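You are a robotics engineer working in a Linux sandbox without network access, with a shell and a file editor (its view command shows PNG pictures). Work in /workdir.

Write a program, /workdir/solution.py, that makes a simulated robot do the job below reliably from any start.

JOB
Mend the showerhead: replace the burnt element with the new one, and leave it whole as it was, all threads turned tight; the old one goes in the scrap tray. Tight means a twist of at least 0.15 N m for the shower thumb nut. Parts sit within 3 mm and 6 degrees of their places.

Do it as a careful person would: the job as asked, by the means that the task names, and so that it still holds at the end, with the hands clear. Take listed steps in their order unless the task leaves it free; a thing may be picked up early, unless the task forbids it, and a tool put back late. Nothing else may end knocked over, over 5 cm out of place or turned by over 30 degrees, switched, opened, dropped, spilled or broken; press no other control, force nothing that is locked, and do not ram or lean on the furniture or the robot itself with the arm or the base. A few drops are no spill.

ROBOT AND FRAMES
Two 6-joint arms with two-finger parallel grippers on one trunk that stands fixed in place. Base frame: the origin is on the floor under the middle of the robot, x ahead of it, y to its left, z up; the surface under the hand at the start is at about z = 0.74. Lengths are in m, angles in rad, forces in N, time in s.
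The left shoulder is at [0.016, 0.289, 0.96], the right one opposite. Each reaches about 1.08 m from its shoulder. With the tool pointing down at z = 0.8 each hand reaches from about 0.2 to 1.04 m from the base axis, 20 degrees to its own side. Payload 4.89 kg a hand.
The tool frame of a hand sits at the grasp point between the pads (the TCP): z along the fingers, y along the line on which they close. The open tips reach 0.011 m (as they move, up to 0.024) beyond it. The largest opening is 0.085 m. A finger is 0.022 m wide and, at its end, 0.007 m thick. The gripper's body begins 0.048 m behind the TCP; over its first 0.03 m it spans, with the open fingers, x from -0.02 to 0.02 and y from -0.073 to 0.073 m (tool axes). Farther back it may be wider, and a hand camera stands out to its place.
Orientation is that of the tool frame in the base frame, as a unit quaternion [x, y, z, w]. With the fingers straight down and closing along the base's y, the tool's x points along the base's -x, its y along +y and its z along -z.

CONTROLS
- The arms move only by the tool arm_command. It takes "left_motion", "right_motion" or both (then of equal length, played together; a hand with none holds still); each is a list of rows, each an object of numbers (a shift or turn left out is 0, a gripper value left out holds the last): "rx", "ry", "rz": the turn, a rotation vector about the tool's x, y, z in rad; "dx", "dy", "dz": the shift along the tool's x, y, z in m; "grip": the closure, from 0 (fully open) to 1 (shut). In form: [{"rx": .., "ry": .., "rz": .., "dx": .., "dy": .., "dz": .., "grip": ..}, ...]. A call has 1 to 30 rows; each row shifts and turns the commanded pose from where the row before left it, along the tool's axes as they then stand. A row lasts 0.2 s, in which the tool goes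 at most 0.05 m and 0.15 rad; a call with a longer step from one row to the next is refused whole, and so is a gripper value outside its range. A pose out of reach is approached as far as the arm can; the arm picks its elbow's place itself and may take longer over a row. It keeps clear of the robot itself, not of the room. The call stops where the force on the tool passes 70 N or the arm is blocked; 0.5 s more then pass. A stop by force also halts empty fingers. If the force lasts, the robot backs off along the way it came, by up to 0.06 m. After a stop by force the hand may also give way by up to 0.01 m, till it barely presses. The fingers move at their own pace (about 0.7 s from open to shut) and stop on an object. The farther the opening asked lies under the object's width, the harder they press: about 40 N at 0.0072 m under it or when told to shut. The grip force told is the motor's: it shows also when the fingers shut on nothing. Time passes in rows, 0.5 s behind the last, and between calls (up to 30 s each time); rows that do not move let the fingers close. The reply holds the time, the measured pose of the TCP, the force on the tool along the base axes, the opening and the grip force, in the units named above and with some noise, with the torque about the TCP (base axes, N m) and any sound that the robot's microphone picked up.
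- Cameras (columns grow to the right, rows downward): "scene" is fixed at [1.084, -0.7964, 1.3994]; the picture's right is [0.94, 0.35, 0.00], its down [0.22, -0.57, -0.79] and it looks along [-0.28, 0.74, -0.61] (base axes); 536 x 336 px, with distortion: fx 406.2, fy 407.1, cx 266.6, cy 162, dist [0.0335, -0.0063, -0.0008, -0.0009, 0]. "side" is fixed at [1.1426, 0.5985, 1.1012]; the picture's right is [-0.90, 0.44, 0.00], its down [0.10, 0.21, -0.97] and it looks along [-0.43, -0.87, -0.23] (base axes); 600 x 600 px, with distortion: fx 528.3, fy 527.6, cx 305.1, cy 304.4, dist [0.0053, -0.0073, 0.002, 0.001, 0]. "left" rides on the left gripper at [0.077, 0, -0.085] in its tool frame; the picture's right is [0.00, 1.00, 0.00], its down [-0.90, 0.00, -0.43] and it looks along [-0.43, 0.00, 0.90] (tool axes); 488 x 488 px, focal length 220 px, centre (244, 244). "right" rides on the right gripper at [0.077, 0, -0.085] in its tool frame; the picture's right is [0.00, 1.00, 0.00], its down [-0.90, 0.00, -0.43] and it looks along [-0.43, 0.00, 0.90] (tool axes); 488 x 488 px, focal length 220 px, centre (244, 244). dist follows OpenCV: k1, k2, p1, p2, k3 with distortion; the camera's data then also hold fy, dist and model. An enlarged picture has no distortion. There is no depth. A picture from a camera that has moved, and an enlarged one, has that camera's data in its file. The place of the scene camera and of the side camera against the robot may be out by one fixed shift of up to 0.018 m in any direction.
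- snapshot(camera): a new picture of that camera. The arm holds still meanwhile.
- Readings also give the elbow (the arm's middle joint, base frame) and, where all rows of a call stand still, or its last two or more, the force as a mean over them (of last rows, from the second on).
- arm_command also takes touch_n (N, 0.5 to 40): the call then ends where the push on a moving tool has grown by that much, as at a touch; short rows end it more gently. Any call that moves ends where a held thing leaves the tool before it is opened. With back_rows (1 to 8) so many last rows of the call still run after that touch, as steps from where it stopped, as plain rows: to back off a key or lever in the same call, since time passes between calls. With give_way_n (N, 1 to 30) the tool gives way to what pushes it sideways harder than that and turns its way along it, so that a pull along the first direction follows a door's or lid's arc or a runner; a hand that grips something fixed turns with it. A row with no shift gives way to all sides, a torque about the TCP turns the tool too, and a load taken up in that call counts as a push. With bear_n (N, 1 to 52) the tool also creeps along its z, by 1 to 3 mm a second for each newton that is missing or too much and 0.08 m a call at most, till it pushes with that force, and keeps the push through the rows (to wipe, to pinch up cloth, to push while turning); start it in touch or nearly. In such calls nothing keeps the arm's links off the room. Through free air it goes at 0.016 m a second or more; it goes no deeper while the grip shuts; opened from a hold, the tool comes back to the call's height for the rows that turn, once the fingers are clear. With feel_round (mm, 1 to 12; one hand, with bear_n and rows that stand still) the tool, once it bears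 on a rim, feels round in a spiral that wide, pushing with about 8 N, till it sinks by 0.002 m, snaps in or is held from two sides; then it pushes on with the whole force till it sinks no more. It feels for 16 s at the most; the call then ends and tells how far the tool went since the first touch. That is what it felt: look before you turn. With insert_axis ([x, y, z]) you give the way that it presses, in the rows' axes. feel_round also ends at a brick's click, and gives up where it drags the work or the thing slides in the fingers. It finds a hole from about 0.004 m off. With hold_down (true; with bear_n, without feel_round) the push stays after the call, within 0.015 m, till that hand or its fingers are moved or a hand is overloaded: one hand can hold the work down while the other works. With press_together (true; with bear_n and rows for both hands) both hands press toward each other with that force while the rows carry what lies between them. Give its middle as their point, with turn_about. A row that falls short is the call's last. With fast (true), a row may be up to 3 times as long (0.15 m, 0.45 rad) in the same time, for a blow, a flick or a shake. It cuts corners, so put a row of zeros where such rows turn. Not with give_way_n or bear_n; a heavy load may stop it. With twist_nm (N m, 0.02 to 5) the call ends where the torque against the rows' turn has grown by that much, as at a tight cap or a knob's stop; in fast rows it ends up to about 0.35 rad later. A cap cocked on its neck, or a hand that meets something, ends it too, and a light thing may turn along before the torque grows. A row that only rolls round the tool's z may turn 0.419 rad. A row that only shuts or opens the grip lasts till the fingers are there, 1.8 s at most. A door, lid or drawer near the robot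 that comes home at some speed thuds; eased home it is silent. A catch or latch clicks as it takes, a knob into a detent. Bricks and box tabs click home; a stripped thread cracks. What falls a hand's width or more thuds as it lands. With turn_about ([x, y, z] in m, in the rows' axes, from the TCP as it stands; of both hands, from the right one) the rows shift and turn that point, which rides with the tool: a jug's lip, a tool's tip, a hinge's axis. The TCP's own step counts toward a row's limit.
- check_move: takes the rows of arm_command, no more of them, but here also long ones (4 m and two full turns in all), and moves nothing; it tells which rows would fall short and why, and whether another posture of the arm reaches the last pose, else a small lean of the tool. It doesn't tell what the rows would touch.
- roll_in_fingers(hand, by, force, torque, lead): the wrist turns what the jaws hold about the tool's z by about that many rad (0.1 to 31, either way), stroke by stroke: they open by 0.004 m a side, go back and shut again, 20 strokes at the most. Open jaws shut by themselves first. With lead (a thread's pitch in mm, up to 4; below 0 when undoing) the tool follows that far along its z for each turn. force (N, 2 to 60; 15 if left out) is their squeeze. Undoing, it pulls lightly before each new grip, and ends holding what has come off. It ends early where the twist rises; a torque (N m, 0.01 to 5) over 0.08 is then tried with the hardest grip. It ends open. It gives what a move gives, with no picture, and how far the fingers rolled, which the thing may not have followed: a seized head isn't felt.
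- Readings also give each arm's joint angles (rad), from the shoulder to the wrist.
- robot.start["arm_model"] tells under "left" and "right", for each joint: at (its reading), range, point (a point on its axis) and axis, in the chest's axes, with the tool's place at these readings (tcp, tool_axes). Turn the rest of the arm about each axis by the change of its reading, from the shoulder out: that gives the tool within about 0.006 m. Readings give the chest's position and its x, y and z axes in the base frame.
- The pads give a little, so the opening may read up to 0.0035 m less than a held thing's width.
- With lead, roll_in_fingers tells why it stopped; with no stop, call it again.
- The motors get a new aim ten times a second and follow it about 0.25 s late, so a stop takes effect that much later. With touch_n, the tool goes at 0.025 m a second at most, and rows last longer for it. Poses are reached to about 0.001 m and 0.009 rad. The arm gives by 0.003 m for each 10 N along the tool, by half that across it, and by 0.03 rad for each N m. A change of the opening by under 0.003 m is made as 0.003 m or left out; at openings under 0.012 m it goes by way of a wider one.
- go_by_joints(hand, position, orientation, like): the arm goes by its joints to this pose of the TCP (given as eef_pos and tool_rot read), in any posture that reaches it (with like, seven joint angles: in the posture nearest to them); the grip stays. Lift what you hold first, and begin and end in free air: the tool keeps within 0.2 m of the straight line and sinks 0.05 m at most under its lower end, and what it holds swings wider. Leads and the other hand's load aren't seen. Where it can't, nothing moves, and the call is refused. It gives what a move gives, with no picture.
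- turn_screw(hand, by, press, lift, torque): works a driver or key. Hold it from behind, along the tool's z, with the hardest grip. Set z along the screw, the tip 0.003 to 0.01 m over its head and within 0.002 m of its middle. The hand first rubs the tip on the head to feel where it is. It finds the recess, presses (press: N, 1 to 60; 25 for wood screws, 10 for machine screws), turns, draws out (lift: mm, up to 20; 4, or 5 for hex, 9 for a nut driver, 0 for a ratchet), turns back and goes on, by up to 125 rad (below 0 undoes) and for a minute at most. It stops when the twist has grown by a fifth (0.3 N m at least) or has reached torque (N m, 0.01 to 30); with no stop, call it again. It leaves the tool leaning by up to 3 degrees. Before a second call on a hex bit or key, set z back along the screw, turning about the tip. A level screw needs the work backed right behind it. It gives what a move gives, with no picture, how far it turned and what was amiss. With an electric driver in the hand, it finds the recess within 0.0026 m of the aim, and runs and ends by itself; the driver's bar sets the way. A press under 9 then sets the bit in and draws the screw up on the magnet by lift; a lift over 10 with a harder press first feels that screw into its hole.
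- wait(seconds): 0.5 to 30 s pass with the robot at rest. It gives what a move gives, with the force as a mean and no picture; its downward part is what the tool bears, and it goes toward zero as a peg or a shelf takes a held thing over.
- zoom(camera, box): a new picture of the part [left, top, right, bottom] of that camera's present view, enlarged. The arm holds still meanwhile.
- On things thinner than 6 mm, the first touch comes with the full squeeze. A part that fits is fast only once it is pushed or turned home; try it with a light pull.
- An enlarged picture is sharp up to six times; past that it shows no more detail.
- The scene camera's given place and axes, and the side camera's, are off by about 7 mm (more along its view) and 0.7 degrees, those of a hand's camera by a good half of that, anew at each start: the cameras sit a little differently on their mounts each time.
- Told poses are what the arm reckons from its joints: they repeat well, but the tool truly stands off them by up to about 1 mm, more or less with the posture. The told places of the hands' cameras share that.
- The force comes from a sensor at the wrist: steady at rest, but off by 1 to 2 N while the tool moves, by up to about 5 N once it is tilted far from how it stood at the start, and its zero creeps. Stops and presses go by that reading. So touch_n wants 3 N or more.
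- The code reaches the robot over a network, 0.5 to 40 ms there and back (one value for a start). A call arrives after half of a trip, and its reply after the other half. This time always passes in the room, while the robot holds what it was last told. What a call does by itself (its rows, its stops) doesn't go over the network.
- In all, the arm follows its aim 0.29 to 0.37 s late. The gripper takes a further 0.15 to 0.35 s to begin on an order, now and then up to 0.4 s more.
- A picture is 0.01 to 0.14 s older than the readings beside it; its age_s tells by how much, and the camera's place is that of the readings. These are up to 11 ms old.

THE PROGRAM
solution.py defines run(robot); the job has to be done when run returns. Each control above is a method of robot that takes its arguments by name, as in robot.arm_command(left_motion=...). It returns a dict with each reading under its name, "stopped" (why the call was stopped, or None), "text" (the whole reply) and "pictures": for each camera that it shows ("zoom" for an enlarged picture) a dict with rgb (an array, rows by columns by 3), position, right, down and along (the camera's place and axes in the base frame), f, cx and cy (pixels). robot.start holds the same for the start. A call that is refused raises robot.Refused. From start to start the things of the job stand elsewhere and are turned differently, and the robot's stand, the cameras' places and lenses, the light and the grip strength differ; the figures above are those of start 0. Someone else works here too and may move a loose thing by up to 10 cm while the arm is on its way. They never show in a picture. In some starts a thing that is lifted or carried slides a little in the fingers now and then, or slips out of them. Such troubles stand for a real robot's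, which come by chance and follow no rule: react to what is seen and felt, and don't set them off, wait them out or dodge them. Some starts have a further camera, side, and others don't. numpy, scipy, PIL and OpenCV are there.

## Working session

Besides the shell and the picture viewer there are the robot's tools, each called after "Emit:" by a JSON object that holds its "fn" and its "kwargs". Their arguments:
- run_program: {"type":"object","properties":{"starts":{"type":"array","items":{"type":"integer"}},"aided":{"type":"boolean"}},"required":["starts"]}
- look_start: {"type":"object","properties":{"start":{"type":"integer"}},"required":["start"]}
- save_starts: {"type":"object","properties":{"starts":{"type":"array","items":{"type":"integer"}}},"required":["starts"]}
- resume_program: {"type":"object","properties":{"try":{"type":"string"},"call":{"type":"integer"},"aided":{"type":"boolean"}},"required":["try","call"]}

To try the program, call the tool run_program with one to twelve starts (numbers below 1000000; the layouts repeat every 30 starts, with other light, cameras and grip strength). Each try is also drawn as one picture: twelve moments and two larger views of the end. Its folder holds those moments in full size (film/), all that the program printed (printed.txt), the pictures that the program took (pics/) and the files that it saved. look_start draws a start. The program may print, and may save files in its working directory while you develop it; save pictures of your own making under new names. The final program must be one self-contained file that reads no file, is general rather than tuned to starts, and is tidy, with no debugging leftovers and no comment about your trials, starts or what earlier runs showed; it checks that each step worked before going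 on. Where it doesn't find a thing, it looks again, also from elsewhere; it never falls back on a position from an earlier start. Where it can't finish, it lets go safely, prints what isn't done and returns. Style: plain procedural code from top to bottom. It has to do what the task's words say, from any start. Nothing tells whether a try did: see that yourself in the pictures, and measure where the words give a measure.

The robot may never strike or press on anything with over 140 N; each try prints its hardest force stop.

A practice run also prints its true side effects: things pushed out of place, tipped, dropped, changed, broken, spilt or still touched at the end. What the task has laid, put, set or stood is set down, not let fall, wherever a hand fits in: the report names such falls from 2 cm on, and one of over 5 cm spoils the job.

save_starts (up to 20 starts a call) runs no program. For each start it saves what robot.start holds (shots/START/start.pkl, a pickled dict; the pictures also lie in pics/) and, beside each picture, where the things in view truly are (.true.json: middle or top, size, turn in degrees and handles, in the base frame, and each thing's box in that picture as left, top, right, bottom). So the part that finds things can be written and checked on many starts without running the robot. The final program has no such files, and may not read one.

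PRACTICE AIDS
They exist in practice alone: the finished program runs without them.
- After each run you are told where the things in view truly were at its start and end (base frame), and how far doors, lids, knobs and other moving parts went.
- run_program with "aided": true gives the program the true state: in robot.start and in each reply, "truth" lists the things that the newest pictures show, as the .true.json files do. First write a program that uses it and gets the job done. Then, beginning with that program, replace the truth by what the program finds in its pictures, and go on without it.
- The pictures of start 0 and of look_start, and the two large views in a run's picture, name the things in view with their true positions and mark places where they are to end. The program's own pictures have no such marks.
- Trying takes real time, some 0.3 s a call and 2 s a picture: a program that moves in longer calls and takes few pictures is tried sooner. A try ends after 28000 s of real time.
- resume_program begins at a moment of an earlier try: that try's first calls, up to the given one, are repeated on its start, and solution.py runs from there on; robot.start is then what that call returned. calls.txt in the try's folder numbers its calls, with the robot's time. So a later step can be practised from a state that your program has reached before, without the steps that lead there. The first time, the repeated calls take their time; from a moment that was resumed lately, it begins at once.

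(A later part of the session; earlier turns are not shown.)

```bash
cd /workdir && cat src/c_top.py src/d_move.py src/e_find.py
```

```text
# ---------------------------------------------------------------- the board, seen from above

CELL = 0.002
GRID = np.stack(np.meshgrid(np.arange(0.5, 1.1, CELL), np.arange(-0.8, 0.5, CELL), indexing='ij'), -1)


def disc(radius):
    return cv2.getStructuringElement(cv2.MORPH_ELLIPSE, (2 * round(radius / CELL) + 1,) * 2)


def patches(mask, least):
    """The connected parts of a mask that cover at least that area, the largest first."""
    count, labels, boxes, _ = cv2.connectedComponentsWithStats(mask.astype(np.uint8), connectivity=4)
    order = sorted(range(1, count), key=lambda k: -boxes[k, 4])
    return [labels == k for k in order if boxes[k, 4] * CELL ** 2 >= least]


def hull_of(mask):
    mask = mask.astype(np.uint8)
    return cv2.fillConvexPoly(0 * mask, cv2.convexHull(cv2.findNonZero(mask)), 1)


def around(place, radius):
    return np.linalg.norm(GRID - place[:2], axis=2) < radius


def top_view(view, level):
    """The picture laid onto a level: its colours, and what of it the fingers leave in sight."""
    pixels = project(view, np.dstack([GRID, np.full(GRID.shape[:2], level)]))
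    shade = np.log(sample(cv2.GaussianBlur(view['rgb'], (0, 0), 0.7), pixels) + 12)
    return shade, ((pixels > 3) & (pixels < view['centre'] * [1.98, 1.15])).all(2)


def read_board(view, level):
    """Masks of the bare wood and of the things that lie on it."""
    shade, seen = top_view(view, level)
    tint = shade - shade.mean(2, keepdims=True)
    wood = np.median(tint[seen & (tint[..., 0] - tint[..., 2] > 0.2)], 0)
    gx, gy = np.gradient(cv2.GaussianBlur(shade, (0, 0), 0.8), axis=(0, 1))
    edges = np.sqrt((gx ** 2 + gy ** 2).mean(2))
    plain = seen & (np.linalg.norm(tint - wood, axis=2) < 0.6 * np.linalg.norm(wood)) & (edges < 0.06)
    plain = cv2.morphologyEx(plain.astype(np.uint8), cv2.MORPH_OPEN, disc(0.004))
    pieces = patches(plain, 0.003)
    if not pieces:
        raise Trouble('the repair board is not in view')
    board = hull_of(pieces[0])
    things = cv2.morphologyEx(board & ~np.any(pieces, 0), cv2.MORPH_OPEN, disc(0.008))
    return (board > 0) & (things == 0), things > 0


def read_changes(view, before, level):
    """Mask of what is new since an earlier picture from the same place; shadows do not count."""
    shade, seen = top_view(view, level)
    change = shade - top_view(before, level)[0]
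    change -= np.median(change[seen], 0)
    new = seen & ((change.std(2) > 0.09) | (change.mean(2) > 0.3))
    return cv2.morphologyEx(new.astype(np.uint8), cv2.MORPH_CLOSE, disc(0.004)) > 0


def read_tray(view, level):
    """The middle of the red scrap tray, or None, and whether something lies in it."""
    shade, seen = top_view(view, level + TRAY_RIM)
    red = seen & (shade[..., 0] - shade[..., 1] - 2 * np.maximum(shade[..., 1] - shade[..., 2], 0) > 0.3)
    for patch in patches(cv2.morphologyEx(red.astype(np.uint8), cv2.MORPH_CLOSE, disc(0.004)), 0.003):
        border = cv2.convexHull(GRID[patch].astype(np.float32))
        middle, size, _ = cv2.minAreaRect(border)
        if np.abs(np.sort(size) - TRAY_SIZE).max() < 0.015 and cv2.contourArea(border) > 0.88 * np.prod(size):
            return np.r_[middle, level], cv2.erode(hull_of(patch) & ~patch, disc(0.006)).any()
    return None, False


# ---------------------------------------------------------------- moving
# An aim is x, y, z, yaw and lean of a TCP; with no lean its fingers point straight down.

def call(job, control, **arguments):
    try:
        job['now'].update(getattr(job['robot'], control)(**arguments))
    except job['robot'].Refused as refusal:
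        raise Trouble(f'{control} was refused: {refusal}')
    return job['now']


def tool_axes(aim):
    return spin(aim[3]) @ np.diag([-1.0, 1.0, -1.0]) @ Rotation.from_euler('y', aim[4]).as_matrix()


def pose(job, hand):
    now = job['now']
    return np.array(now[hand + '_eef_pos']), Rotation.from_quat(now[hand + '_tool_rot']).as_matrix()


def gap_of(job, hand):
    return job['now'][hand + '_finger_gap']


def measured_aim(job, hand):
    tcp, tool = pose(job, hand)
    middle = middle_yaw(hand, tcp)
    return np.r_[tcp, middle + wrapped(yaw_of(-tool) - middle, 2 * np.pi), np.arcsin(tool[2, 0])]


def shifted(aim, x=0.0, y=0.0, z=0.0, yaw=0.0):
    return aim + [x, y, z, yaw, 0.0]


def plan_rows(start, legs, step, roll):
    """Rows along legs, each an aim or a finger opening, and the aim after each row."""
    rows, aims = [], [start]
    for leg in legs:
        if np.isscalar(leg):
            rows.append({'grip': float(np.clip(1 - leg / 0.085, 0, 1))})
            aims.append(aims[-1])
            continue
        way = leg - aims[-1]
        turn_step = roll if leg[4] == aims[-1][4] == 0 and np.linalg.norm(way[:3]) < 0.0015 else 0.14
        count = int(np.ceil(max(np.linalg.norm(way[:3]) / step, np.linalg.norm(way[3:]) / turn_step, 1)))
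        for aim in np.linspace(aims[-1], leg, count + 1)[1:]:
            tool = tool_axes(aims[-1])
            row = np.r_[tool.T @ (aim - aims[-1])[:3], Rotation.from_matrix(tool.T @ tool_axes(aim)).as_rotvec()]
            rows.append(dict(zip(('dx', 'dy', 'dz', 'rx', 'ry', 'rz'), row.round(7).tolist())))
            aims.append(aim)
    return rows, aims


def check_hold(job, hand):
    held = job['held']
    if not held or held['hand'] != hand:
        return
    slack = gap_of(job, hand) - SHAPES[held['name']]['width']
    if not -0.010 < slack < 0.002 or 'left the tool' in (job['now']['stopped'] or ''):
        job['held'] = None
        raise Trouble(f"the {held['name']} is not between the fingers")


def move(job, hand, *legs, step=0.04, roll=0.4, **guard):
    """Go along the legs.  With a guard (touch_n or twist_nm), tells whether that ended the move."""
    rows, aims = plan_rows(job['aim'][hand], legs, step, roll)
    for first in range(0, len(rows), 30):
        stopped = call(job, 'arm_command', **{hand + '_motion': rows[first:first + 30]}, **guard)['stopped']
        path, here = aims[first:first + 31], measured_aim(job, hand)
        job['aim'][hand] = path[-1]
        if stopped:
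            line = np.linspace(path[:-1], path[1:], 50).reshape(-1, 5)
            job['aim'][hand] = line[np.linalg.norm((line - here) * [1, 1, 1, 0.1, 0.1], axis=1).argmin()]
            job['aim'][hand][2] = here[2]
        elif (np.abs(here - path[-1]) > [0.02, 0.02, 0.02, 0.1, 0.1]).any():
            job['aim'][hand] = here
            raise Trouble(f'the {hand} hand does not reach that far')
        check_hold(job, hand)
        if stopped and not guard:
            raise Trouble(f'the {hand} hand was {stopped}')
        if stopped:
            return True
    return False


def settle(job, hand, aim):
    """Make a short move that ends exactly at the aim, whatever went before."""
    call(job, 'go_by_joints', hand=hand, position=aim[:3].tolist(), like=job['now'][hand + '_joint angles'],
         orientation=Rotation.from_matrix(tool_axes(aim)).as_quat().tolist())
    job['aim'][hand] = aim
    check_hold(job, hand)


def lower(job, hand, z, step=0.003):
    """Go down to z, or to where a touch is felt twice.  Gives the height reached."""
    goal, touch = np.r_[job['aim'][hand][:2], z, job['aim'][hand][3:]], np.inf
    while move(job, hand, goal, step=step, touch_n=5) and pose(job, hand)[0][2] < touch - 0.0007:
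        touch = pose(job, hand)[0][2]
    return pose(job, hand)[0][2]


def push_of(job, hand):
    return job['now'][hand + '_contact_force'][2]


def press(job, force):
    """Let the right hand bear down with that force on what it grips."""
    for _ in range(4):
        missing = force - (push_of(job, 'right') - job['held']['idle_push'])
        if abs(missing) < 2:
            return
        move(job, 'right', shifted(job['aim']['right'], z=-GIVE * min(missing, 10)), step=0.003)


def clear_height(job, lean=0.0):
    """The TCP height at which the fingers, or what they hold, pass over the showerhead."""
    held, below = job['held'], 0.031
    if held:
        middle = middle_of(held['name'], held['foot'], held['axes'])
        below = max(middle[2] + depth_of(held['name'], held['axes']), below)
    return job['level'] + 0.124 + below + 0.05 * abs(np.sin(lean))


def upright(aim):
    """The aim with no lean that has the wrist over the same place."""
    return np.r_[aim[:2] - 0.17 * tool_axes(aim)[:2, 2], aim[2:4], 0.0]


def rise(job, hand, step=0.04):
    """Go up to the clear height and let the tool hang straight."""
    aim = job['aim'][hand]
    if aim[2] < clear_height(job, aim[4]) - 0.001:
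        move(job, hand, shifted(aim, z=clear_height(job, aim[4]) - aim[2]), step=step)
    if abs(aim[4]) > 0.02:
        move(job, hand, upright(job['aim'][hand]))


def gate(hand, y):
    """The aim, high over the board's near edge and on the hand's own side, by which it passes the leaflet."""
    return np.r_[0.68, y if y * BASES[hand][1] > 0 else 0.0, RESTS[hand][2:]]


def rest(job, hand):
    """Take the hand up and back over the leaflet, out of the way."""
    home = np.array(RESTS[hand])
    if not np.allclose(job['aim'][hand], home):
        rise(job, hand)
        x, y = job['aim'][hand][:2]
        move(job, hand, *([gate(hand, y), home] if x > 0.6 else [np.r_[x, y, home[2:]], home]))


def travel(job, hand, place, yaw=SIDEWAYS, z=0.0, lean=0.0):
    """Bring the TCP over a place, at the clear height or at a greater z, by a way that is free."""
    rest(job, 'left' if hand == 'right' else 'right')
    rise(job, hand)
    goal = np.r_[place[:2], max(z, clear_height(job, lean)), yaw, lean]
    legs = [upright(goal), goal] if lean else [goal]
    if job['aim'][hand][0] < 0.6:
        legs.insert(0, gate(hand, goal[1]))
    if np.abs(goal - job['aim'][hand]).max() > 0.01:
        move(job, hand, *legs)
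    settle(job, hand, goal)


# ---------------------------------------------------------------- finding things

def picture_view(job, hand, picture):
    """The view of a hand's camera, whose place is reckoned from the TCP so that the two agree."""
    tcp, tool = pose(job, hand)
    picture = dict(picture, position=tcp + tool @ job['cameras'][hand]['eye'])
    return make_view(picture, job['fix'][hand], [finger_blocker(tcp, tool, gap_of(job, hand))])


def look_round(job, hand):
    return picture_view(job, hand, call(job, 'snapshot', camera=hand)['pictures'][hand])


def look_at(job, hand, point, radius):
    """An enlarged view of what lies within radius of a point."""
    tcp, tool = pose(job, hand)
    camera = job['cameras'][hand]
    local = ((point - tcp) @ tool - camera['eye']) @ camera['axes']
    size = 2 * camera['centre']
    half = np.clip(camera['f'] * radius / local[2], size[0] / 12, size[0] / 2)
    middle = np.clip(camera['centre'] + camera['f'] * local[:2] / local[2], half, size - half)
    box = np.r_[middle - half, middle + half].round().astype(int).tolist()
    return picture_view(job, hand, call(job, 'zoom', camera=hand, box=box)['pictures']['zoom'])


def colour_fits(view, name, foot, axes):
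    """Tell apart loose parts that have like outlines, by the colour of their tops."""
    top = ring(0.0068, SHAPES[name]['height'] - 0.001, 24)[:, :3] @ axes.T + foot
    red, green, _ = np.median(sample(view['rgb'], project(view, top)[None])[0], 0)
    bright = green > 1.3 * np.median(view['rgb'][..., 1])
    return {'washer': red > 1.6 * green, 'new element': bright, 'burnt element': not bright}.get(name, True)


def measure(job, hand, name, foot, axes, span, slack):
    """Look at a part that is within span of the given pose.  Gives its foot and axes, or None."""
    view = look_at(job, hand, middle_of(name, foot, axes), 1.25 * SHAPES[name]['radius'] + span + 0.006)
    if name == 'rose':
        foot, axes, share, _ = fit_rose(view, foot, axes, span, slack)
    else:
        foot, axes, share = fit_outline(view, name, foot, axes, span, slack)
    loose = foot[2] < job['level'] + 0.01 and name != 'body'
    if share < SHAPES[name].get('sure', 0.37) or loose and not colour_fits(view, name, foot, axes):
        return None
    if name != 'body' and not job['held']:
        job['palettes'][name] = palette(view, name, foot, axes)
    return right_way_round([view], name, foot, axes) if loose else (foot, axes)


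def survey(job, lookout=LOOKOUTS[0]):
    """Look down on the whole board, and note what is bare of it and where the tray is.  Gives the view."""
    move(job, 'right', 0.085)
    travel(job, 'right', lookout, yaw=0.0, z=job['level'] + 0.41)
    view = look_round(job, 'right')
    job['bare'], job['things'] = read_board(view, job['level'])
    job['surveys'][lookout] = view['picture']
    tray = read_tray(view, job['level'])[0]
    if tray is not None:
        job['tray'] = tray
    return view


def outline_on_board(view, name, foot, level):
    """Mask of the board that a standing part covers or hides."""
    shape, mask = SHAPES[name], np.zeros(GRID.shape[:2], bool)
    for radius, bottom, top in shape['solid'] + [(shape['radius'], 0.0, BODY_RIM if name == 'body' else 0.005)]:
        for z in foot[2] + np.linspace(bottom, top, 4):
            scale = (view['eye'][2] - level) / (view['eye'][2] - z)
            middle = view['eye'][:2] + (foot[:2] - view['eye'][:2]) * scale
            mask |= around(middle, radius * scale + 0.007)
    return mask


def candidates(job, name, lookout):
    """Places of things that could be this part, and whether they are new in this step; the likeliest first."""
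    view = survey(job, lookout)
    known = np.zeros(GRID.shape[:2], bool) if job['tray'] is None else around(job['tray'], 0.06)
    for other, foot in job['places'].items():
        if other != name and not (name == 'body' and other in job['fitted']):
            known |= outline_on_board(view, other, foot, job['level'])
    before = make_view(job['before'].get(lookout, view['picture']), job['fix']['right'])
    new = read_changes(view, before, job['level']) & ~job['bare']
    shape, found = SHAPES[name], []
    for cost, mask in ((0.0, new & ~known), (0.5, job['things'] & ~known), (1.0, new)):
        for patch in patches(cv2.morphologyEx(mask.astype(np.uint8), cv2.MORPH_OPEN, disc(0.006)), 0.0003):
            middle = np.r_[GRID[patch].mean(0), job['level']]
            middle += (view['eye'] - middle) * [1, 1, 0] * shape['height'] / 2 / (view['eye'][2] - job['level'])
            misfit = abs(np.log(np.sqrt(patch.sum() / np.pi) * CELL / (shape['radius'] + 0.006)))
            apart = all(np.linalg.norm(middle - place) > 0.02 for _, place, _ in found)
            if misfit < 0.8 and middle[0] > 0.58 and apart:
                found.append((cost + misfit, middle, new[patch].mean() > 0.1))
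    return [candidate[1:] for candidate in sorted(found, key=lambda candidate: candidate[0])[:5]]


def search(job, name, inspect):
    """Inspect the last known place of a thing, then likely places seen from several viewpoints."""
    found = name in job['places'] and inspect(job['places'][name], 0.012)
    for lookout in () if found else LOOKOUTS:
        for place, _ in candidates(job, name, lookout):
            found = inspect(place, 0.035)
            if found:
                return found
    return found


def hover(job, place, z=0.0):
    """Bring the right hand over a place, or as near to that as it may go."""
    base = BASES['right']
    x, y = base + (place[:2] - base) * min(REACH / span_from('right', place), 1.0)
    travel(job, 'right', (max(x, 0.64), y), z=z)


def seat_of(job, name):
    return job['places']['body'] + UP * SHAPES[name]['seat']


def measure_body(job, place, span):
    """Find the rod by the rose's holes or by the body's rim.  Gives the body's foot and axes, or None."""
    for mark in ('rose', 'body') if 'rose' in job['fitted'] else ('body', 'rose'):
        foot = np.r_[place[:2], job['level'] + SHAPES[mark]['seat']]
        found = measure(job, 'right', mark, foot, np.eye(3), span, STANDING if job['calibrated'] else LOOSELY)
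        if found:
            job['places']['body'] = np.r_[found[0][:2], job['level']]
            job['places'].update({name: seat_of(job, name) for name in job['fitted']})
            return job['places']['body'], found[1]
    return None


def look_for_body(job):
    def inspect(place, span):
        hover(job, place)
        return measure_body(job, place, span)
    return search(job, 'body', inspect)


def find_body(job):
    found = look_for_body(job)
    if not found:
        raise Trouble('the showerhead was not found')
    return found


def find_on_rod(job, name):
    """Gives the foot and axes of a part if it sits on its seat as the topmost one, else None."""
    found = look_for_body(job) and measure(job, 'right', name, seat_of(job, name), np.eye(3), 0.004, STANDING)
    if found:
        job['fitted'] = [other for other in job['fitted'] if other != name] + [name]
        job['places'][name] = found[0]
    return found


def inspect_anyhow(job, name, place, span):
    """Look at a place from above and from three sides.  Gives how well the part suits there, and its foot and axes."""
    others = [solid_blocker(other, foot, np.eye(3), 0.001) for other, foot in job['places'].items()
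              if other != name and np.linalg.norm((foot - place)[:2]) < 0.1]
    views, place = [], np.r_[place[:2], job['level']]
    for x, y in ((0, 0), (0.12, 0), (0, 0.12), (-0.12, 0)):
        hover(job, place + [x, y - 0.077, 0], job['level'] + 0.21)
        views.append(look_at(job, 'right', place + 0.05 * UP, SHAPES[name]['radius'] + span + 0.03))
        views[-1]['blockers'] += others
    foot, axes, score = fit_anyhow(views, name, place, span, job['palettes'][name])
    return score, right_way_round(views, name, foot, axes)


def find_fallen(job, name):
    """Look for a part that has fallen over, or onto or beside something.  Gives its foot and axes, or None."""
    best, found, visited, span = 0.14, None, [], 0.033
    for lookout in LOOKOUTS:
        seen = candidates(job, name, lookout)
        places = [(place, span, 1.0) for place, new in seen if new]
        if name in job['places']:
            places.append((job['places'][name], span, 1.0))
        places.append((job['places']['body'], max(0.065 - SHAPES[name]['radius'], span), 1.0))
        for place, width, weight in places + [(place, span, 0.6) for place, new in seen if not new]:
            if all(np.linalg.norm((place - other)[:2]) + width > covered + 0.012 for other, covered in visited):
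                visited.append((place, width))
                score, fit = inspect_anyhow(job, name, place, width)
                if weight * score > best:
                    best, found = weight * score, fit
            if best > 0.3:
                return found
    return found


def find_loose(job, name):
    """Find a part that is off the rod, wherever it has got to.  Gives its foot and axes."""
    def inspect(place, span):
        hover(job, place)
        return measure(job, 'right', name, np.r_[place[:2], job['level']], np.eye(3), span, STANDING)

    found = search(job, name, inspect) or name in job['palettes'] and find_fallen(job, name)
    if not found:
        raise Trouble(f'the {name} was not found')
    job['places'][name] = found[0]
    return found


def take_stock(job, name):
    """Look over the board before a part is taken, and find again any other that has been shifted."""
    survey(job)
    shifted_parts = [other for other, foot in job['places'].items() if other not in job['fitted'] + ['body', name]
                     and job['bare'][around(foot, SHAPES[other]['solid'][0][0])].mean() > 0.2]
    for other in shifted_parts:
        find_loose(job, other)
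    if shifted_parts:
        survey(job)


def find_tray(job):
    """Look over the board from all sides; these pictures later show what has changed."""
    for lookout in LOOKOUTS[::-1]:
        survey(job, lookout)
    if job['tray'] is None:
        raise Trouble('the scrap tray was not found')


def free_spot(job, name):
    """A place on the board for this part that leaves room for those still to come off the rod."""
    bare = job['bare'].copy()
    from_rod = np.linalg.norm(GRID - job['places']['body'][:2], axis=2)
    board = hull_of(bare)
    from_edge = cv2.distanceTransform(board, cv2.DIST_L2, 5) * CELL
    for part in sorted(set(job['fitted'] + [name]), key=lambda part: (-SHAPES[part]['radius'], part)):
        radius = max(SHAPES[part]['radius'], SHAPES[part]['width'] / 2 + 0.012)
        from_things = cv2.distanceTransform((bare | (board == 0)).astype(np.uint8), cv2.DIST_L2, 5) * CELL
        room = np.min([from_things - radius, 2 * (from_edge - radius), from_rod - 0.085 - radius], 0)
        stretch = np.maximum(span_from('right', GRID) - (REACH - 0.09), 0)
        merit = np.where(in_reach(part, GRID, 0.02), np.minimum(room, 0.045) - 0.03 * from_rod - 0.2 * stretch, -1)
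        best = np.unravel_index(merit.argmax(), merit.shape)
        if part == name and room[best] > 0.005:
            return np.r_[GRID[best], job['level']]
        bare &= ~around(GRID[best], radius)
    raise Trouble(f'there is no room on the board for the {name}')
```

```bash
cd /workdir && cat src/f_hand.py
```

```text
# ---------------------------------------------------------------- handling a part

def opening_for(name):
    return SHAPES[name]['width'] + 0.018


def height_map(job, name):
    """How high the other things reach over the board."""
    heights = np.zeros(GRID.shape[:2], np.float32)
    for patch in patches(job['things'], 0.006):
        heights[patch] = BODY_RIM
    for other, foot in job['places'].items():
        for radius, _, top in SHAPES[other]['solid'] if other != name else ():
            heights = np.maximum(heights, around(foot, radius) * np.float32(foot[2] + top - job['level']))
    return cv2.blur(cv2.dilate(heights, disc(0.004)), (5, 5))


def best_stance(job, hand, name, options):
    """Choose among (cost, place of the finger tips, yaw, lean) so that the arm has room and reaches."""
    back = np.arange(0, 0.3, 0.012)
    half_x = np.interp(back, (0.06, 0.072, 0.11, 0.16), (0.011, 0.02, 0.04, 0.05))
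    half_y = np.interp(back, (0, 0.072, 0.11, 0.16), (opening_for(name) / 2 + 0.007, 0.073, 0.073, 0.04))
    hull = np.concatenate([np.c_[x * half_x, y * half_y, -back] for x in (-1, 0, 1) for y in (-1, 1)]
                          + [np.c_[x * half_x, 0 * back, -back][back > 0.07] for x in (-1, 1)]
                          + [[(0.095, y, -0.1) for y in (-0.03, 0, 0.03)]])
    heights, (near_edge, right_end) = height_map(job, name), GRID[job['bare']].min(0)

    def total(option):
        cost, tips, yaw, lean = option
        tool = tool_axes([0, 0, 0, yaw, lean])
        tcp = tips - tool[:, 2] * tip_reach(SHAPES[name]['width'])
        arm = arm_line(hand, tcp, tool)[0]
        points = np.r_[tips + hull @ tool.T, arm - [0.0, 0.0, 0.07], arm - [0.05, 0.0, 0.03]]
        things = sample(heights, (points[None, :, 1::-1] - GRID[0, 0, ::-1]) / CELL)[0]
        leaflet = np.clip(2 * (near_edge - 0.012 - points[:, 0]), 0, 0.26)      # it leans back from the board
        leaflet *= points[:, 1] > right_end + 0.02
        buried = np.maximum(job['level'] + np.maximum(things, leaflet) - points[:, 2], 0).sum()
        stretch = arm_line(hand, np.r_[tcp[:2], clear_height(job, lean)], tool)[1]
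        roll = abs(yaw - middle_yaw(hand, upright(np.r_[tcp, yaw, lean])))
        strain = max(stretch - STRETCH, 0) + max(roll - SWING, 0)
        return cost + 20 * buried + 100 * strain + 0.05 * abs(yaw - SIDEWAYS)

    return min(options, key=total)[2:]


def skew_of(axes):
    """The lean at which a part stands upright, from its axes in those of the tool."""
    return np.arctan2(axes[0, 2], -axes[2, 2])


def grip_point(job, name, foot, axes, tool):
    """Where the finger tips take a part: low on its side, or past its middle if it has fallen over."""
    shape, middle = SHAPES[name], middle_of(name, foot, axes)
    if abs(axes[2, 2]) < 0.5:
        tips, rim = middle + 0.003 * axes[:, 2] * (shape is ELEMENT) + 0.006 * tool[:, 2], job['level'] + BODY_RIM
        if middle[2] > rim - 0.005:            # it lies in the body, so the tips have to pass over the rim
            tips[2] = max(tips[2], rim + 0.0005 + 0.011 * abs(tool[2, 0]))
        return tips
    axis, low = axes[:, 2] * np.sign(axes[2, 2]), shape['tips'] - shape['height'] / 2
    if shape['tips'] < 0.003:                  # a flat part is taken as deep as its support allows
        axis, low = UP, max(shape['tips'] - depth_of(name, axes), -0.007)
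    skew = tool[:, 0] @ axis
    aside = np.clip(0.02 * skew, -0.009, 0.009)
    return middle + aside * tool[:, 0] + (low + (0.011 - abs(aside)) * abs(skew)) * axis


def stance_for(job, hand, name, foot, axes):
    """The yaw and lean with which to take a part so that it can then be stood upright."""
    tilt, turns = np.arccos(np.clip(axes[2, 2], -1, 1)), np.arange(-24, 25) * np.pi / 12
    if np.sin(tilt) > 0.08:
        yaws = np.arctan2(axes[1, 2], axes[0, 2]) + turns[::12]
    elif 'element' in name:                    # by the flats of its coil, with its plate in sight
        yaws = yaw_of(axes) + np.r_[turns[::12] - np.pi / 8, turns[::12] + np.pi / 8]
    else:
        yaws = turns
    options = []
    for yaw in yaws:
        for lean in {LEANS[0], -0.25, 0.0, 0.25, 0.45, 0.7, 0.85, *np.clip([-tilt, tilt], LEANS[0], 0.85).round(2)}:
            tool = tool_axes([0, 0, 0, yaw, lean])
            skew = skew_of(tool.T @ axes)
            cost = 2 * abs(skew - np.clip(skew, *LEANS)) + abs(skew) * (3 if name == 'rose' else 0.6) + 0.2 * (lean < 0)
            cost += 0.3 * (lean != 0 and tilt < 0.08)
            options.append((cost, grip_point(job, name, foot, axes, tool), yaw, lean))
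    return best_stance(job, hand, name, options)


def grasp(job, hand, name, foot, axes, home, stance=None):
    """Close the fingers on a part.  home is where to put it if things go wrong; None is on the spot."""
    yaw, lean = stance or stance_for(job, hand, name, foot, axes)
    tool = tool_axes([0, 0, 0, yaw, lean])
    tips = grip_point(job, name, foot, axes, tool)
    tcp = tips - tool[:, 2] * tip_reach(SHAPES[name]['width'])
    others = height_map(job, name)[around(tips, opening_for(name) / 2 + 0.015 + 0.15 * abs(lean))].max()
    top = max(middle_of(name, foot, axes)[2] + depth_of(name, axes), job['level'] + others)
    over = top + tcp[2] - tips[2] + 0.002 + 0.03 * abs(lean)
    move(job, hand, opening_for(name))
    travel(job, hand, tcp, yaw, over + 0.005, lean)
    move(job, hand, shifted(job['aim'][hand], z=over - job['aim'][hand][2]))
    if lower(job, hand, tcp[2], step=0.005) > tcp[2] + 0.003:
        raise Trouble(f'the fingers met something on their way to the {name}')
    idle = dict(idle_push=push_of(job, hand), idle_twist=job['now'][hand + '_moment'][2])
    move(job, hand, 0.0)
    job['held'] = dict(idle, hand=hand, name=name, home=home,
                       foot=(foot - pose(job, hand)[0]) @ tool * [1, 0, 1], axes=tool.T @ axes)
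    check_hold(job, hand)


def held_pose(job):
    """Foot and axes of the held part, by where it is thought to sit in the fingers."""
    held = job['held']
    tcp, tool = pose(job, held['hand'])
    return tcp + tool @ held['foot'], tool @ held['axes']


def measure_held(job):
    """See how the part sits in the fingers.  Gives how far that is from what was thought."""
    held = job['held']
    if held['name'] == 'washer':               # the grip squeezes it out of shape
        return 0.0
    before, axes = held_pose(job)
    found = measure(job, held['hand'], held['name'], before, axes, 0.01, IN_HAND)
    if not found:
        raise Trouble(f"the {held['name']} is not seen in the fingers as it was taken")
    tcp, tool = pose(job, held['hand'])
    held['foot'], held['axes'] = (found[0] - tcp) @ tool, tool.T @ found[1]
    turn = wrapped(yaw_of(found[1]) - yaw_of(axes), np.pi) if 'element' in held['name'] else 0.0
    return max(np.linalg.norm(found[0] - before), 0.017 * abs(turn))


def release(job, hand):
    name, job['held'] = job['held']['name'], None
    move(job, hand, opening_for(name))
    rise(job, hand)


def set_down(job, spot):
    """Stand the held part on a spot, or let it tip over toward that if the tool cannot lean so far."""
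    held = job['held']
    hand, name, skew = held['hand'], held['name'], skew_of(held['axes'])
    leans = np.clip(skew, *LEANS) * np.array([1.0, 0.85, 0.7]) if abs(skew) > 0.1 else [0.0]

    def tcp_for(yaw, lean):
        tool = tool_axes([0, 0, 0, yaw, lean])
        return spot + depth_of(name, tool @ held['axes']) * UP - tool @ middle_of(name, held['foot'], held['axes'])

    reach = tip_reach(SHAPES[name]['width'])
    yaw, lean = best_stance(job, hand, name, [
        (abs(skew - lean), tcp_for(yaw, lean) + reach * tool_axes([0, 0, 0, yaw, lean])[:, 2], yaw, lean)
        for yaw in np.arange(-12, 13) * np.pi / 12 for lean in leans])
    tcp = tcp_for(yaw, lean)
    travel(job, hand, tcp, yaw, lean=lean)
    move(job, hand, shifted(job['aim'][hand], z=tcp[2] + 0.018 + 0.03 * abs(lean) - job['aim'][hand][2]))
    lower(job, hand, tcp[2] - 0.008)
    job['places'][name] = np.r_[middle_of(name, *held_pose(job))[:2], spot[2]]
    release(job, hand)


def look_past_held(job, hand, place):
    """Carry the part to where the camera is over a place and sees it beside the part."""
    travel(job, hand, place - [0.0, max(0.052 + SHAPES[job['held']['name']]['radius'], 0.077), 0.0])


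def put_back(job):
    """After a trouble: set down what is held, open the fingers and lift both hands clear."""
    for _ in range(2):
        try:
            if job['held'] and job['held']['home'] is not None:
                home, job['held']['home'] = job['held']['home'], None
                set_down(job, home)
            if job['held']:
                move(job, job['held']['hand'], measured_aim(job, job['held']['hand']))
                release(job, job['held']['hand'])
            for hand in BASES:
                if gap_of(job, hand) < 0.03:
                    move(job, hand, 0.045)
                rise(job, hand)
            return
        except Trouble as trouble:
            print('while letting go:', trouble)


# ---------------------------------------------------------------- the nut on its thread

def ease(job):
    """The aim at which the right hand stays where it is and presses no more."""
    aim = job['aim']['right']
    return np.r_[aim[:2], pose(job, 'right')[0][2], aim[3:]]


def grip_nut(job, foot_z, yaw):
    """Take hold of the nut, whose foot is at that height on the rod, with the wrist at that yaw."""
    foot = np.r_[job['places']['body'][:2], foot_z]
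    if not job['held']:
        grasp(job, 'right', 'nut', foot, np.eye(3), None, (yaw, 0.0))
        return
    held, job['held'] = job['held'], None
    move(job, 'right', ease(job), 0.039, np.r_[ease(job)[:3], yaw, 0.0])
    job['aim']['right'] = ease(job)
    move(job, 'right', np.r_[ease(job)[:2], foot_z + held['foot'][2], yaw, 0.0], 0.0)
    job['held'] = held
    check_hold(job, 'right')


def turn_nut(job, angle, force, **manner):
    """Bear on the gripped nut and turn it along its thread; a positive angle undoes it."""
    press(job, force)
    return move(job, 'right', shifted(job['aim']['right'], z=angle * LEAD, yaw=angle), **manner)


def on_thread(job):
    """Pull lightly at the gripped nut.  Tells whether the weight of the showerhead comes with it."""
    eased = ease(job)
    move(job, 'right', shifted(eased, z=0.0035), step=0.003)
    caught = job['held']['idle_push'] - push_of(job, 'right') > 2.7
    if caught:
        move(job, 'right', eased, step=0.002)
    return caught


def undo_nut(job):
    """Unscrew the nut, stroke by stroke, until it comes free; near the thread's end the push is light."""
    yaw, rise_by = middle_yaw('right', job['places']['body']) - SWING, 2 * SWING * LEAD
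    for count in range(10):
        last = (count + 1) * rise_by > THREAD
        grip_nut(job, seat_of(job, 'nut')[2] + min(count * rise_by, THREAD), yaw)
        turn_nut(job, 2 * SWING, PUSH / 2 if last else PUSH, roll=0.4 if count else 0.2)
        if last and not on_thread(job):
            return
    raise Trouble('the nut does not come off')


def start_nut(job):
    """Give the nut, which rests on the rod's tip, its first turn.  Tells whether the thread has taken it."""
    home, job['held']['home'] = job['held']['home'], None
    turn_nut(job, -2 * SWING, PUSH / 2, roll=0.2, twist_nm=0.1)
    if not on_thread(job):
        job['held']['home'] = home
    return job['held']['home'] is None


def tighten_nut(job):
    """Run the nut down to its seat, then tighten it while pressing so that the body stays put."""
    find_body(job)
    seat, yaw = seat_of(job, 'nut')[2], middle_yaw('right', job['places']['body']) + SWING
    for count in range(1, 9):
        grip_nut(job, seat + max(THREAD - count * 2 * SWING * LEAD, 0.0), yaw)
        if turn_nut(job, -2 * SWING, PUSH, roll=0.1, twist_nm=0.08):
            break
    else:
        raise Trouble('the nut does not run down the thread')
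    if job['aim']['right'][3] < yaw - 2 * SWING + 1.1:
        grip_nut(job, seat, yaw)
    for _ in range(27):
        turn_nut(job, -0.04, PUSH, roll=0.021)
        if held_pose(job)[0][2] < seat - 0.01:
            raise Trouble('the fingers slide down the nut')
        if job['now']['right_moment'][2] - job['held']['idle_twist'] > TIGHT:
            press(job, 0)
            release(job, 'right')
            return
    raise Trouble('the nut does not get tight')
```

```bash
cd /workdir && cat src/g_steps.py
```

```text
# ---------------------------------------------------------------- the steps

def draw_near(job):
    """Lift the showerhead a little toward the robot, by its nut, if it stands too far away to be worked on."""
    foot = find_body(job)[0]
    too_far = span_from('right', foot) - REACH
    if too_far > 0:
        way = np.r_[BASES['right'] - foot[:2], 0] / span_from('right', foot) * (too_far + 0.012)
        grasp(job, 'right', 'nut', seat_of(job, 'nut'), np.eye(3), None)
        gripping = job['aim']['right']
        move(job, 'right', shifted(gripping, z=0.008), shifted(gripping, *way[:2], z=0.008), step=0.005)
        lower(job, 'right', gripping[2] - 0.002, step=0.002)
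        release(job, 'right')
        job['places']['body'] = foot + way
        if span_from('right', find_body(job)[0]) > REACH:
            raise Trouble('the showerhead is out of reach')


def feel_nut(job):
    """The height of the nut's top, felt with the shut fingers."""
    top = seat_of(job, 'nut')[2] + SHAPES['nut']['height'] + tip_reach(0.0)
    move(job, 'right', 0.0)
    travel(job, 'right', job['places']['body'], z=top + 0.02)
    touch = lower(job, 'right', top - 0.015, step=0.002)
    if touch < top - 0.012:
        raise Trouble('the fingers did not meet the nut')
    move(job, 'right', shifted(job['aim']['right'], z=0.012), 0.085)
    return touch - tip_reach(0.0)


def calibrate(job):
    """Measure the board's level by touch, then the right camera's place by the rose's holes."""
    draw_near(job)
    job['level'] = feel_nut(job) - SHAPES['nut']['seat'] - SHAPES['nut']['height']
    foot = np.r_[job['places']['body'][:2], job['level'] + SHAPES['rose']['seat']]
    axes, sightings = np.eye(3), []
    for shift, yaw, height in ((0, -2.4, 0.155), (0, 0.8, 0.155), (0.08, SIDEWAYS, 0.21), (0, SIDEWAYS, 0.155)):
        travel(job, 'right', foot - [shift / 4, shift, 0], yaw, job['level'] + height)
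        view = look_at(job, 'right', foot + HOLES[0, 2] * UP, 0.062)
        _, turn, share, pairs = fit_rose(view, foot, axes, 0.02, LOOSELY)
        if share < 0.45:
            raise Trouble("the rose's holes are not seen")
        axes = spin(yaw_of(turn))
        sightings.append((view['picture'], *pairs))
    fix, foot, miss = camera_fix(sightings, foot, axes)
    if miss > 1.2:
        raise Trouble('the views of the rose do not agree')
    job['fix']['right'], job['calibrated'] = fix, True
    job['places']['body'] = np.r_[foot[:2], job['level']]


def lift(job):
    """Raise the part just taken; from now on its old place tells nothing."""
    hand, name = job['held']['hand'], job['held']['name']
    job['places'].pop(name, None)
    job['fitted'] = [other for other in job['fitted'] if other != name]
    rise(job, hand, step=0.015)


def stand_on_board(job, name):
    """Find a loose part and see to it that it stands upright on the board, in reach.  Gives its foot and axes."""
    for _ in range(5):
        foot, axes = find_loose(job, name)
        if axes[2, 2] > 0.997 and abs(foot[2] - job['level']) < 0.003 and in_reach(name, foot):
            if stance_for(job, 'right', name, foot, axes)[1] == 0:
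                return foot, axes
        take_stock(job, name)
        grasp(job, 'right', name, foot, axes, free_spot(job, name))
        lift(job)
        set_down(job, job['held']['home'])
    raise Trouble(f'the {name} does not come to stand on the board')


def take_off(job, name):
    """Take the topmost part off the rod and stand it on the board."""
    take_stock(job, name)
    spot = free_spot(job, name)
    found = find_on_rod(job, name)
    if found:
        if name == 'nut':
            undo_nut(job)
            job['held']['home'] = spot
        else:
            grasp(job, 'right', name, *found, spot)
        lift(job)
        set_down(job, spot)
    elif name == 'nut' and name in job['fitted']:
        raise Trouble('the nut is not seen on its seat')
    stand_on_board(job, name)


def bring_over_rod(job, name):
    """Line the held part up with the rod, and the element's holes with the pins.  Gives the pins' yaw."""
    look_past_held(job, 'right', job['places']['body'])
    measure_held(job)
    body = measure_body(job, job['places']['body'], 0.012)
    if not body:
        raise Trouble('the showerhead is not where it was')
    rod = body[0]
    if 'rose' in job['fitted']:                # the rose has some play on the rod
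        rod = rod_tip(look_at(job, 'right', rod + 0.105 * UP, 0.01), rod)
    if rod is None:
        raise Trouble("the rod's tip is not seen")
    yaw = middle_yaw('right', rod) + SWING if name == 'nut' else SIDEWAYS
    for _ in range(3):
        if name == 'new element':
            turn = yaw_of(body[1]) - yaw_of(held_pose(job)[1])
            yaw = SIDEWAYS + wrapped(job['aim']['right'][3] + turn - SIDEWAYS, np.pi)
        travel(job, 'right', rod - tool_axes([0, 0, 0, yaw, 0]) @ job['held']['foot'], yaw)
        if measure_held(job) < 0.0008:
            break
    if held_pose(job)[1][2, 2] < np.cos(SHAPES[name]['play']):
        raise Trouble(f'the {name} has tilted in the fingers')
    return yaw_of(body[1])


def lower_onto_rod(job, name):
    """Let the held part down to its seat, the nut to its thread; where it catches, try a little aside."""
    shape, centre, below = SHAPES[name], job['aim']['right'], job['held']['foot'][2]
    seat = seat_of(job, name)[2] + THREAD * (name == 'nut')
    landing = seat + max(below, tip_reach(shape['width'])) + shape.get('drop', 0.004)
    for x, y, turn in NUDGES:
        if lower(job, 'right', seat + below - 0.004) < landing and (name != 'nut' or start_nut(job)):
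            return
        raised = shifted(job['aim']['right'], z=0.006)
        move(job, 'right', raised, shifted(centre, x, y, raised[2] - centre[2], turn * (shape is ELEMENT)), step=0.01)
    raise Trouble(f'the {name} does not go onto the rod')


def put_on(job, name):
    """Take a part from the board and fit it on the rod."""
    from_rod = np.linalg.norm((job['places'].get(name, job['places']['body']) - job['places']['body'])[:2])
    if name in COVERS and from_rod < 0.06 and find_on_rod(job, name):     # it has dropped onto its seat
        return
    take_stock(job, name)
    foot, axes = stand_on_board(job, name)
    grasp(job, 'right', name, foot, axes, foot)
    lift(job)
    pins = bring_over_rod(job, name)
    lower_onto_rod(job, name)
    release(job, 'right')
    found = name == 'nut' or find_on_rod(job, name)
    if not found:
        raise Trouble(f'the {name} is not seen on its seat')
    if name == 'new element' and abs(wrapped(yaw_of(found[1]) - pins, np.pi)) > 0.3:
        take_off(job, name)
        raise Trouble(f'the {name} sat beside its pins')


def tray_is_filled(job):
    return any(read_tray(survey(job, lookout), job['level'])[1] for lookout in LOOKOUTS[::-2])


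def scrap(job):
    """Lay the burnt element in the tray, with the left hand if that is too far for the right one."""
    name = 'burnt element'
    if name not in job['places'] and tray_is_filled(job):
        return
    take_stock(job, name)
    foot, axes = stand_on_board(job, name)
    hand = 'right' if span_from('right', job['tray']) < REACH else 'left'
    grasp(job, hand, name, foot, axes, foot)
    lift(job)
    look_past_held(job, hand, job['tray'])
    tray = read_tray(look_round(job, hand), job['level'])[0]
    if tray is None or span_from(hand, tray) > REACH + 0.01:
        raise Trouble('the scrap tray is not where it was')
    below = job['held']['foot'][2]
    z = lower(job, hand, tray[2] + TRAY_RIM + 0.004 + below, step=0.005) + 0.005     # it crosses the rim low
    move(job, hand, shifted(job['aim'][hand], z=0.005), np.r_[tray[:2], z, SIDEWAYS, 0.0], step=0.02)
    lower(job, hand, tray[2] + TRAY_FLOOR + below - 0.008)
    release(job, hand)
    if not tray_is_filled(job):
        raise Trouble(f'the {name} is not seen in the tray')


def check_whole(job):
    if not find_on_rod(job, 'nut') or abs(feel_nut(job) - seat_of(job, 'nut')[2] - SHAPES['nut']['height']) > 0.0015:
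        raise Trouble('the nut does not stand as high as it did')


def begin(robot):
    job = dict(robot=robot, now=dict(robot.start), level=BOARD_LEVEL, calibrated=False, held=None, tray=None,
               places={}, fitted=['burnt element'] + COVERS, aim={}, cameras={}, fix={},
               surveys={}, before={}, palettes={})
    for hand in BASES:
        tcp, tool = pose(job, hand)
        view = make_view(robot.start['pictures'][hand], np.zeros(6))
        job['cameras'][hand] = dict(view, eye=(view['eye'] - tcp) @ tool, axes=tool.T @ view['axes'])
        job['aim'][hand], job['fix'][hand] = measured_aim(job, hand), np.zeros(6)
    return job


def attempt(job, step, *arguments):
    """Try a step a few times.  Tells whether it was done."""
    job['before'] = dict(job['surveys'])
    for _ in range(8):
        try:
            step(job, *arguments)
            return True
        except Trouble as trouble:
            print('trouble:', trouble)
            put_back(job)
    return False


def run(robot):
    job = begin(robot)
    steps = [('measure the showerhead', calibrate), ('find the scrap tray', find_tray),
             ('find the new element', find_loose, 'new element')]
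    steps += [(f'take off the {name}', take_off, name) for name in job['fitted'][::-1]]
    steps += [(f'fit the {name}', put_on, name) for name in ['new element'] + COVERS]
    steps += [('tighten the nut', tighten_nut), ('check that it is whole', check_whole),
              ('scrap the burnt element', scrap)]
    while steps and attempt(job, *steps[0][1:]):
        print('done:', steps.pop(0)[0])
    for hand in BASES:
        attempt(job, rest, hand)
    if steps:
        print('not done:', '; '.join(step[0] for step in steps))
```

```bash
cd /workdir && cat dev/t_inbody.py && cat dev/x_body.py && cat dev/wrap.py && ls runs 2>/dev/null | tail -5; ls -d */ | head -50
```

```text
from vis import *
import re
def cases(tag):
    for run in [r.split('/')[-1] for r in sorted(glob.glob('/workdir/runs/%s*'%tag))]:
        F=fits_of(run); L=open(f'/workdir/runs/{run}/log.txt').read().split('\n')
        idx=[i for i,l in enumerate(L) if ' anyhow ' in l]; A=[(k,e) for k,e in enumerate(F) if 'any' in e]
        for i,(k,e) in zip(idx,A):
            a=e['any']; foot,axes,q=a['result']; mid=middle_of(a['name'],foot,axes); body=a['places']['body']
            S=[]
            for l in L[i+1:]:
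                if ' anyhow ' in l or 'truly' in l: break
                S.append(l)
            t=[l for l in S if 'touch_n' in l]
            if not t or mid[2]<.78: continue
            j=S.index(t[0]); 
            while 'touch_n' in S[j+1]: j+=1
            m=re.search(r'r \[([^]]*)\] \[([^]]*)\]',S[j]); tcp=np.array(m.group(1).split(),float)/1e3; yl=np.radians(np.array(m.group(2).split(),float))
            res=[l[10:45] for l in S if '##' in l]
            snap=[x for x in F[k:] if x['control']=='snapshot']
            yield dict(run=run,n=e['n'],name=a['name'],foot=foot,axes=axes,mid=mid,body=body,q=q,tcp=tcp,yl=yl,res=res[0] if res else 'OK',level=e['level'],places=a['places'],snap=snap[0],line=L[i],next=S[j+1])
if __name__=='__main__':
    last=None
    for c in cases(sys.argv[1]):
        tool=tool_axes([0,0,0,*c['yl']]); rad=(c['mid']-c['body'])[:2]; r=np.linalg.norm(rad)
        ang=wrapped(np.arctan2(c['axes'][1,2],c['axes'][0,2])-np.arctan2(rad[1],rad[0]),2*np.pi)
        tips=c['tcp']+tool[:,2]*.0224; rod=np.r_[c['body'][:2],tips[2]]-tips; flat=tool_axes([0,0,0,c['yl'][0],0])
        key=(c['run'],c['res'],round(tips[2],2))
        if key==last: continue
        last=key
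        g=re.search(r'gap (\S+)',c['next'])
        print(c['run'][-3:],c['n'],'q%.2f'%c['q'],'r%.0f z%.0f'%(r*1e3,(c['mid'][2]-c['level'])*1e3),'ang%.0f tilt%.0f'%(np.degrees(ang),tiltof(c['axes'])),'plate%.0f'%np.degrees(np.arcsin(abs(c['axes'][2,0]))),'yaw%.0f lean%.0f'%tuple(np.degrees(c['yl'])),'tipz%.0f'%((tips[2]-c['level'])*1e3),'rod',(rod@flat*1e3)[:2].round(),c['line'].split('err')[-1][:18],g and g.group(1),c['res'][:24])

# ================= experiment: lay an element into the body and get it out again
class _Enough(Exception): pass
def _truth_of(job, name):
    survey(job); return _TRUE.get(_NAMES[name])
def find_loose(job, name, _find=find_loose):
    if name in job['palettes']:
        t = _truth_of(job, name)
        if t is None and _J.get('in'): t = dict(centre=job['places']['body'] + 0.04 * UP, tilt=90)
        if t:
            _say('## truly', np.array(t['centre']) * 1e3, t['tilt'], 'r %.0f' % (1e3 * np.linalg.norm((t['centre'] - job['places']['body'])[:2])))
            job['places'][name] = np.r_[t['centre'][:2], job['level']]
            if t['tilt'] > 5 or t['centre'][2] > 0.775:
                near = np.linalg.norm((t['centre'] - job['places']['body'])[:2]) < 0.06
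                score, fit = inspect_anyhow(job, name, job['places']['body'] if near else job['places'][name], 0.042 if near else 0.02)
                job['places'][name] = fit[0]
                return fit
    return _find(job, name)
def _lay_in(job, name, rng):
    take_stock(job, name)
    foot, axes = stand_on_board(job, name)
    long = rng.random() < 0.3
    yaw = SIDEWAYS + wrapped(yaw_of(axes) + np.pi / 8 + (0 if long else np.pi / 2) - SIDEWAYS, np.pi)
    grasp(job, 'right', name, foot, axes, foot, (yaw, 0.0))
    lift(job)
    lean = 1.15 if long else 0.8
    heading = rng.uniform(-1.8, -1.1)           # the hand leans to this side
    out = heading + np.pi + rng.uniform(-1.9, 1.9)
    tool = tool_axes([0, 0, 0, heading, lean])
    hand = -tool[:2, 2] / np.linalg.norm(tool[:2, 2])
    a = np.arctan2(hand[1], hand[0]) + rng.choice([-1, 1]) * rng.uniform(0.3, 2.0)
    middle = job['places']['body'] + [0.034 * np.cos(a), 0.034 * np.sin(a), 0.03 + 0.03]
    tcp = middle - tool @ middle_of(name, job['held']['foot'], job['held']['axes'])
    travel(job, 'right', tcp, heading, lean=lean)
    lower(job, 'right', tcp[2], step=0.005)
    job['held'] = None
    move(job, 'right', 0.034); call(job, 'wait', seconds=0.5); rise(job, 'right')
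    _J['in'] = True
def _get_out(job, name):
    if job['now']['time_s'] > 1250: raise _Enough
    find_body(job)
    stand_on_board(job, name)
def _run(robot):
    job = begin(robot)
    rng = np.random.default_rng(int(robot.start['pictures']['right']['rgb'].astype(int).sum()))
    steps = [(calibrate,), (find_tray,), (find_loose, 'new element')] + [(take_off, n) for n in job['fitted'][::-1]]
    if not all(attempt(job, *s) for s in steps): return
    try:
        for k in range(8):
            name = ['burnt element', 'new element'][k % 2]
            if job['now']['time_s'] > 1000 or not attempt(job, _lay_in, name, rng): break
            _say('## laid', name)
            ok = attempt(job, _get_out, name); _J['in'] = False
            print('out' if ok else 'STUCK')
            if not ok: break
    except _Enough: _print('cut short')
_print0 = print
def print(*a):
    _print0(*[str(x).replace('is not between the fingers', 'lost').replace('trouble:', '')[:60] for x in a])


# ================= development logging (not part of the final program)
import pickle as _pickle, time as _time, io as _io
from PIL import Image as _Image
np.set_printoptions(precision=1, suppress=True, linewidth=200)
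_LOG, _FITS, _TRUE, _J = [], [], {}, {}
_NAMES = {'body': 'showerhead body', 'new element': 'new element', 'burnt element': 'burnt element', 'chamber': 'heating chamber',
          'spreader': 'water spreader', 'rose': 'spray rose', 'washer': 'red sealing washer', 'nut': 'shower thumb nut'}
def _say(*a):
    _LOG.append('%6.1f ' % _J['job']['now']['time_s'] + ' '.join(str(x) for x in a))
_call, _run, _begin, _print = call, run, begin, print
def print(*a):
    _say('##', *a)
    if not str(a[0]).startswith('done'): _print('[%.0f]' % _J['job']['now']['time_s'], *a)
def begin(robot):
    _J['job'] = _begin(robot); return _J['job']
def call(job, control, **a):
    job['now'].pop('truth', None)
    r = _call(job, control, **a); _J['n'] = _J.get('n', 0) + 1
    if control in ('zoom', 'snapshot'):
        _TRUE.clear()
        for t in r.get('truth') or []: _TRUE[t['name']] = t
        pic = r['pictures']['zoom' if control == 'zoom' else a['camera']]
        _FITS.append(dict(n=_J['n'], control=control, pic={k: v for k, v in picture_view(job, a['camera'], pic)['picture'].items() if k != 'rgb'}, truth=dict(_TRUE), hand=a['camera'],
                          fix=job['fix'][a['camera']], pose=pose(job, a['camera']), gap=gap_of(job, a['camera']), level=job['level'], fits=[]))
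    else:
        h = a.get('hand') or ('left' if 'left_motion' in a else 'right')
        extra = [l for l in r['text'].split('\n') if l and not l.startswith(('left_', 'right_', 'chest', 'time_s', 'right joints', 'left joints'))]
        m = measured_aim(job, h)
        _say('c%d' % _J['n'], control[:3], len(a.get(h + '_motion', [])), *[k for k in a if k in ('touch_n', 'twist_nm')], h[0], m[:3] * 1e3, np.degrees(m[3:]), 'F', np.array(r[h + '_contact_force']),
             'Mz', r[h + '_moment'][2], 'gap', r[h + '_finger_gap'], 'f', r[h + '_finger_force'], *[e[:170] for e in extra])
    return r
def _fit(f):
    def g(view, name, foot, axes, span, slack, *a):
        t0 = _time.process_time(); r = f(view, name, foot, axes, span, slack, *a)
        t = _TRUE.get(_NAMES.get(name)); e = ''
        if t and name != 'body': e = 'err %s yaw %.0f tilt %s' % ((r[0] - np.r_[t['centre'][:2], t['foot_top_z'][0]]) * 1e3, t['yaw'], t.get('tilt'))
        _FITS[-1]['fits'].append(dict(name=name, guess=(foot, axes), span=span, slack=slack, result=r[:3]))
        _say('c%d   fit' % _J['n'], name, 'q %.2f' % r[2], r[0] * 1e3, 'moved', (r[0] - foot) * 1e3, 'yaw %.1f tilt %.1f' % (np.degrees(yaw_of(r[1])), np.degrees(np.arccos(min(1, r[1][2, 2])))), e, 't %.1f' % (_time.process_time() - t0))
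        return r
    return g
_fit_rose = fit_rose
fit_outline, _fr = _fit(fit_outline), _fit(lambda view, name, *a: _fit_rose(view, *a))
fit_rose = lambda view, *a: _fr(view, 'rose', *a)
_fit_anyhow = fit_anyhow
def fit_anyhow(views, name, place, span, colours):
    t0 = _time.process_time(); r = _fit_anyhow(views, name, place, span, colours); t = _TRUE.get(_NAMES.get(name))
    _FITS[-4]['any'] = dict(name=name, place=place, span=span, result=r, places=dict(_J['job']['places']))
    _say('c%d   anyhow' % _J['n'], name, 'q %.2f' % r[2], 'mid', middle_of(name, *r[:2]) * 1e3, 'tilt %.0f' % np.degrees(np.arccos(min(1, r[1][2, 2]))),
         t and 'err %s tilt %s' % ((middle_of(name, *r[:2]) - t['centre']) * 1e3, t['tilt']), 't %.0f' % (_time.process_time() - t0))
    return r
_candidates = candidates
def candidates(job, name, lookout):
    r = _candidates(job, name, lookout); _say('   candidates', name, *['%s%s' % (p[:2] * 1e3, '*' * int(n)) for p, n in r]); return r
_camera_fix = camera_fix
def camera_fix(*a):
    r = _camera_fix(*a); _say('   fix', r[0] * 1e3, r[1] * 1e3, 'rms %.2f' % r[2], 'level %.4f' % _J['job']['level']); return r
def run(robot):
    try:
        _run(robot)
    finally:
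        open('log.txt', 'w').write('\n'.join(_LOG) + '\n'); _pickle.dump(_FITS, open('fits.pkl', 'wb'))
        _print('end at', _J['job']['now']['time_s'], 'calls', _J.get('n'))
031_start251
031_start254
031_start255
031_start258
031_start260
__pycache__/
dev/
pics/
runs/
shots/
src/
start0/
```

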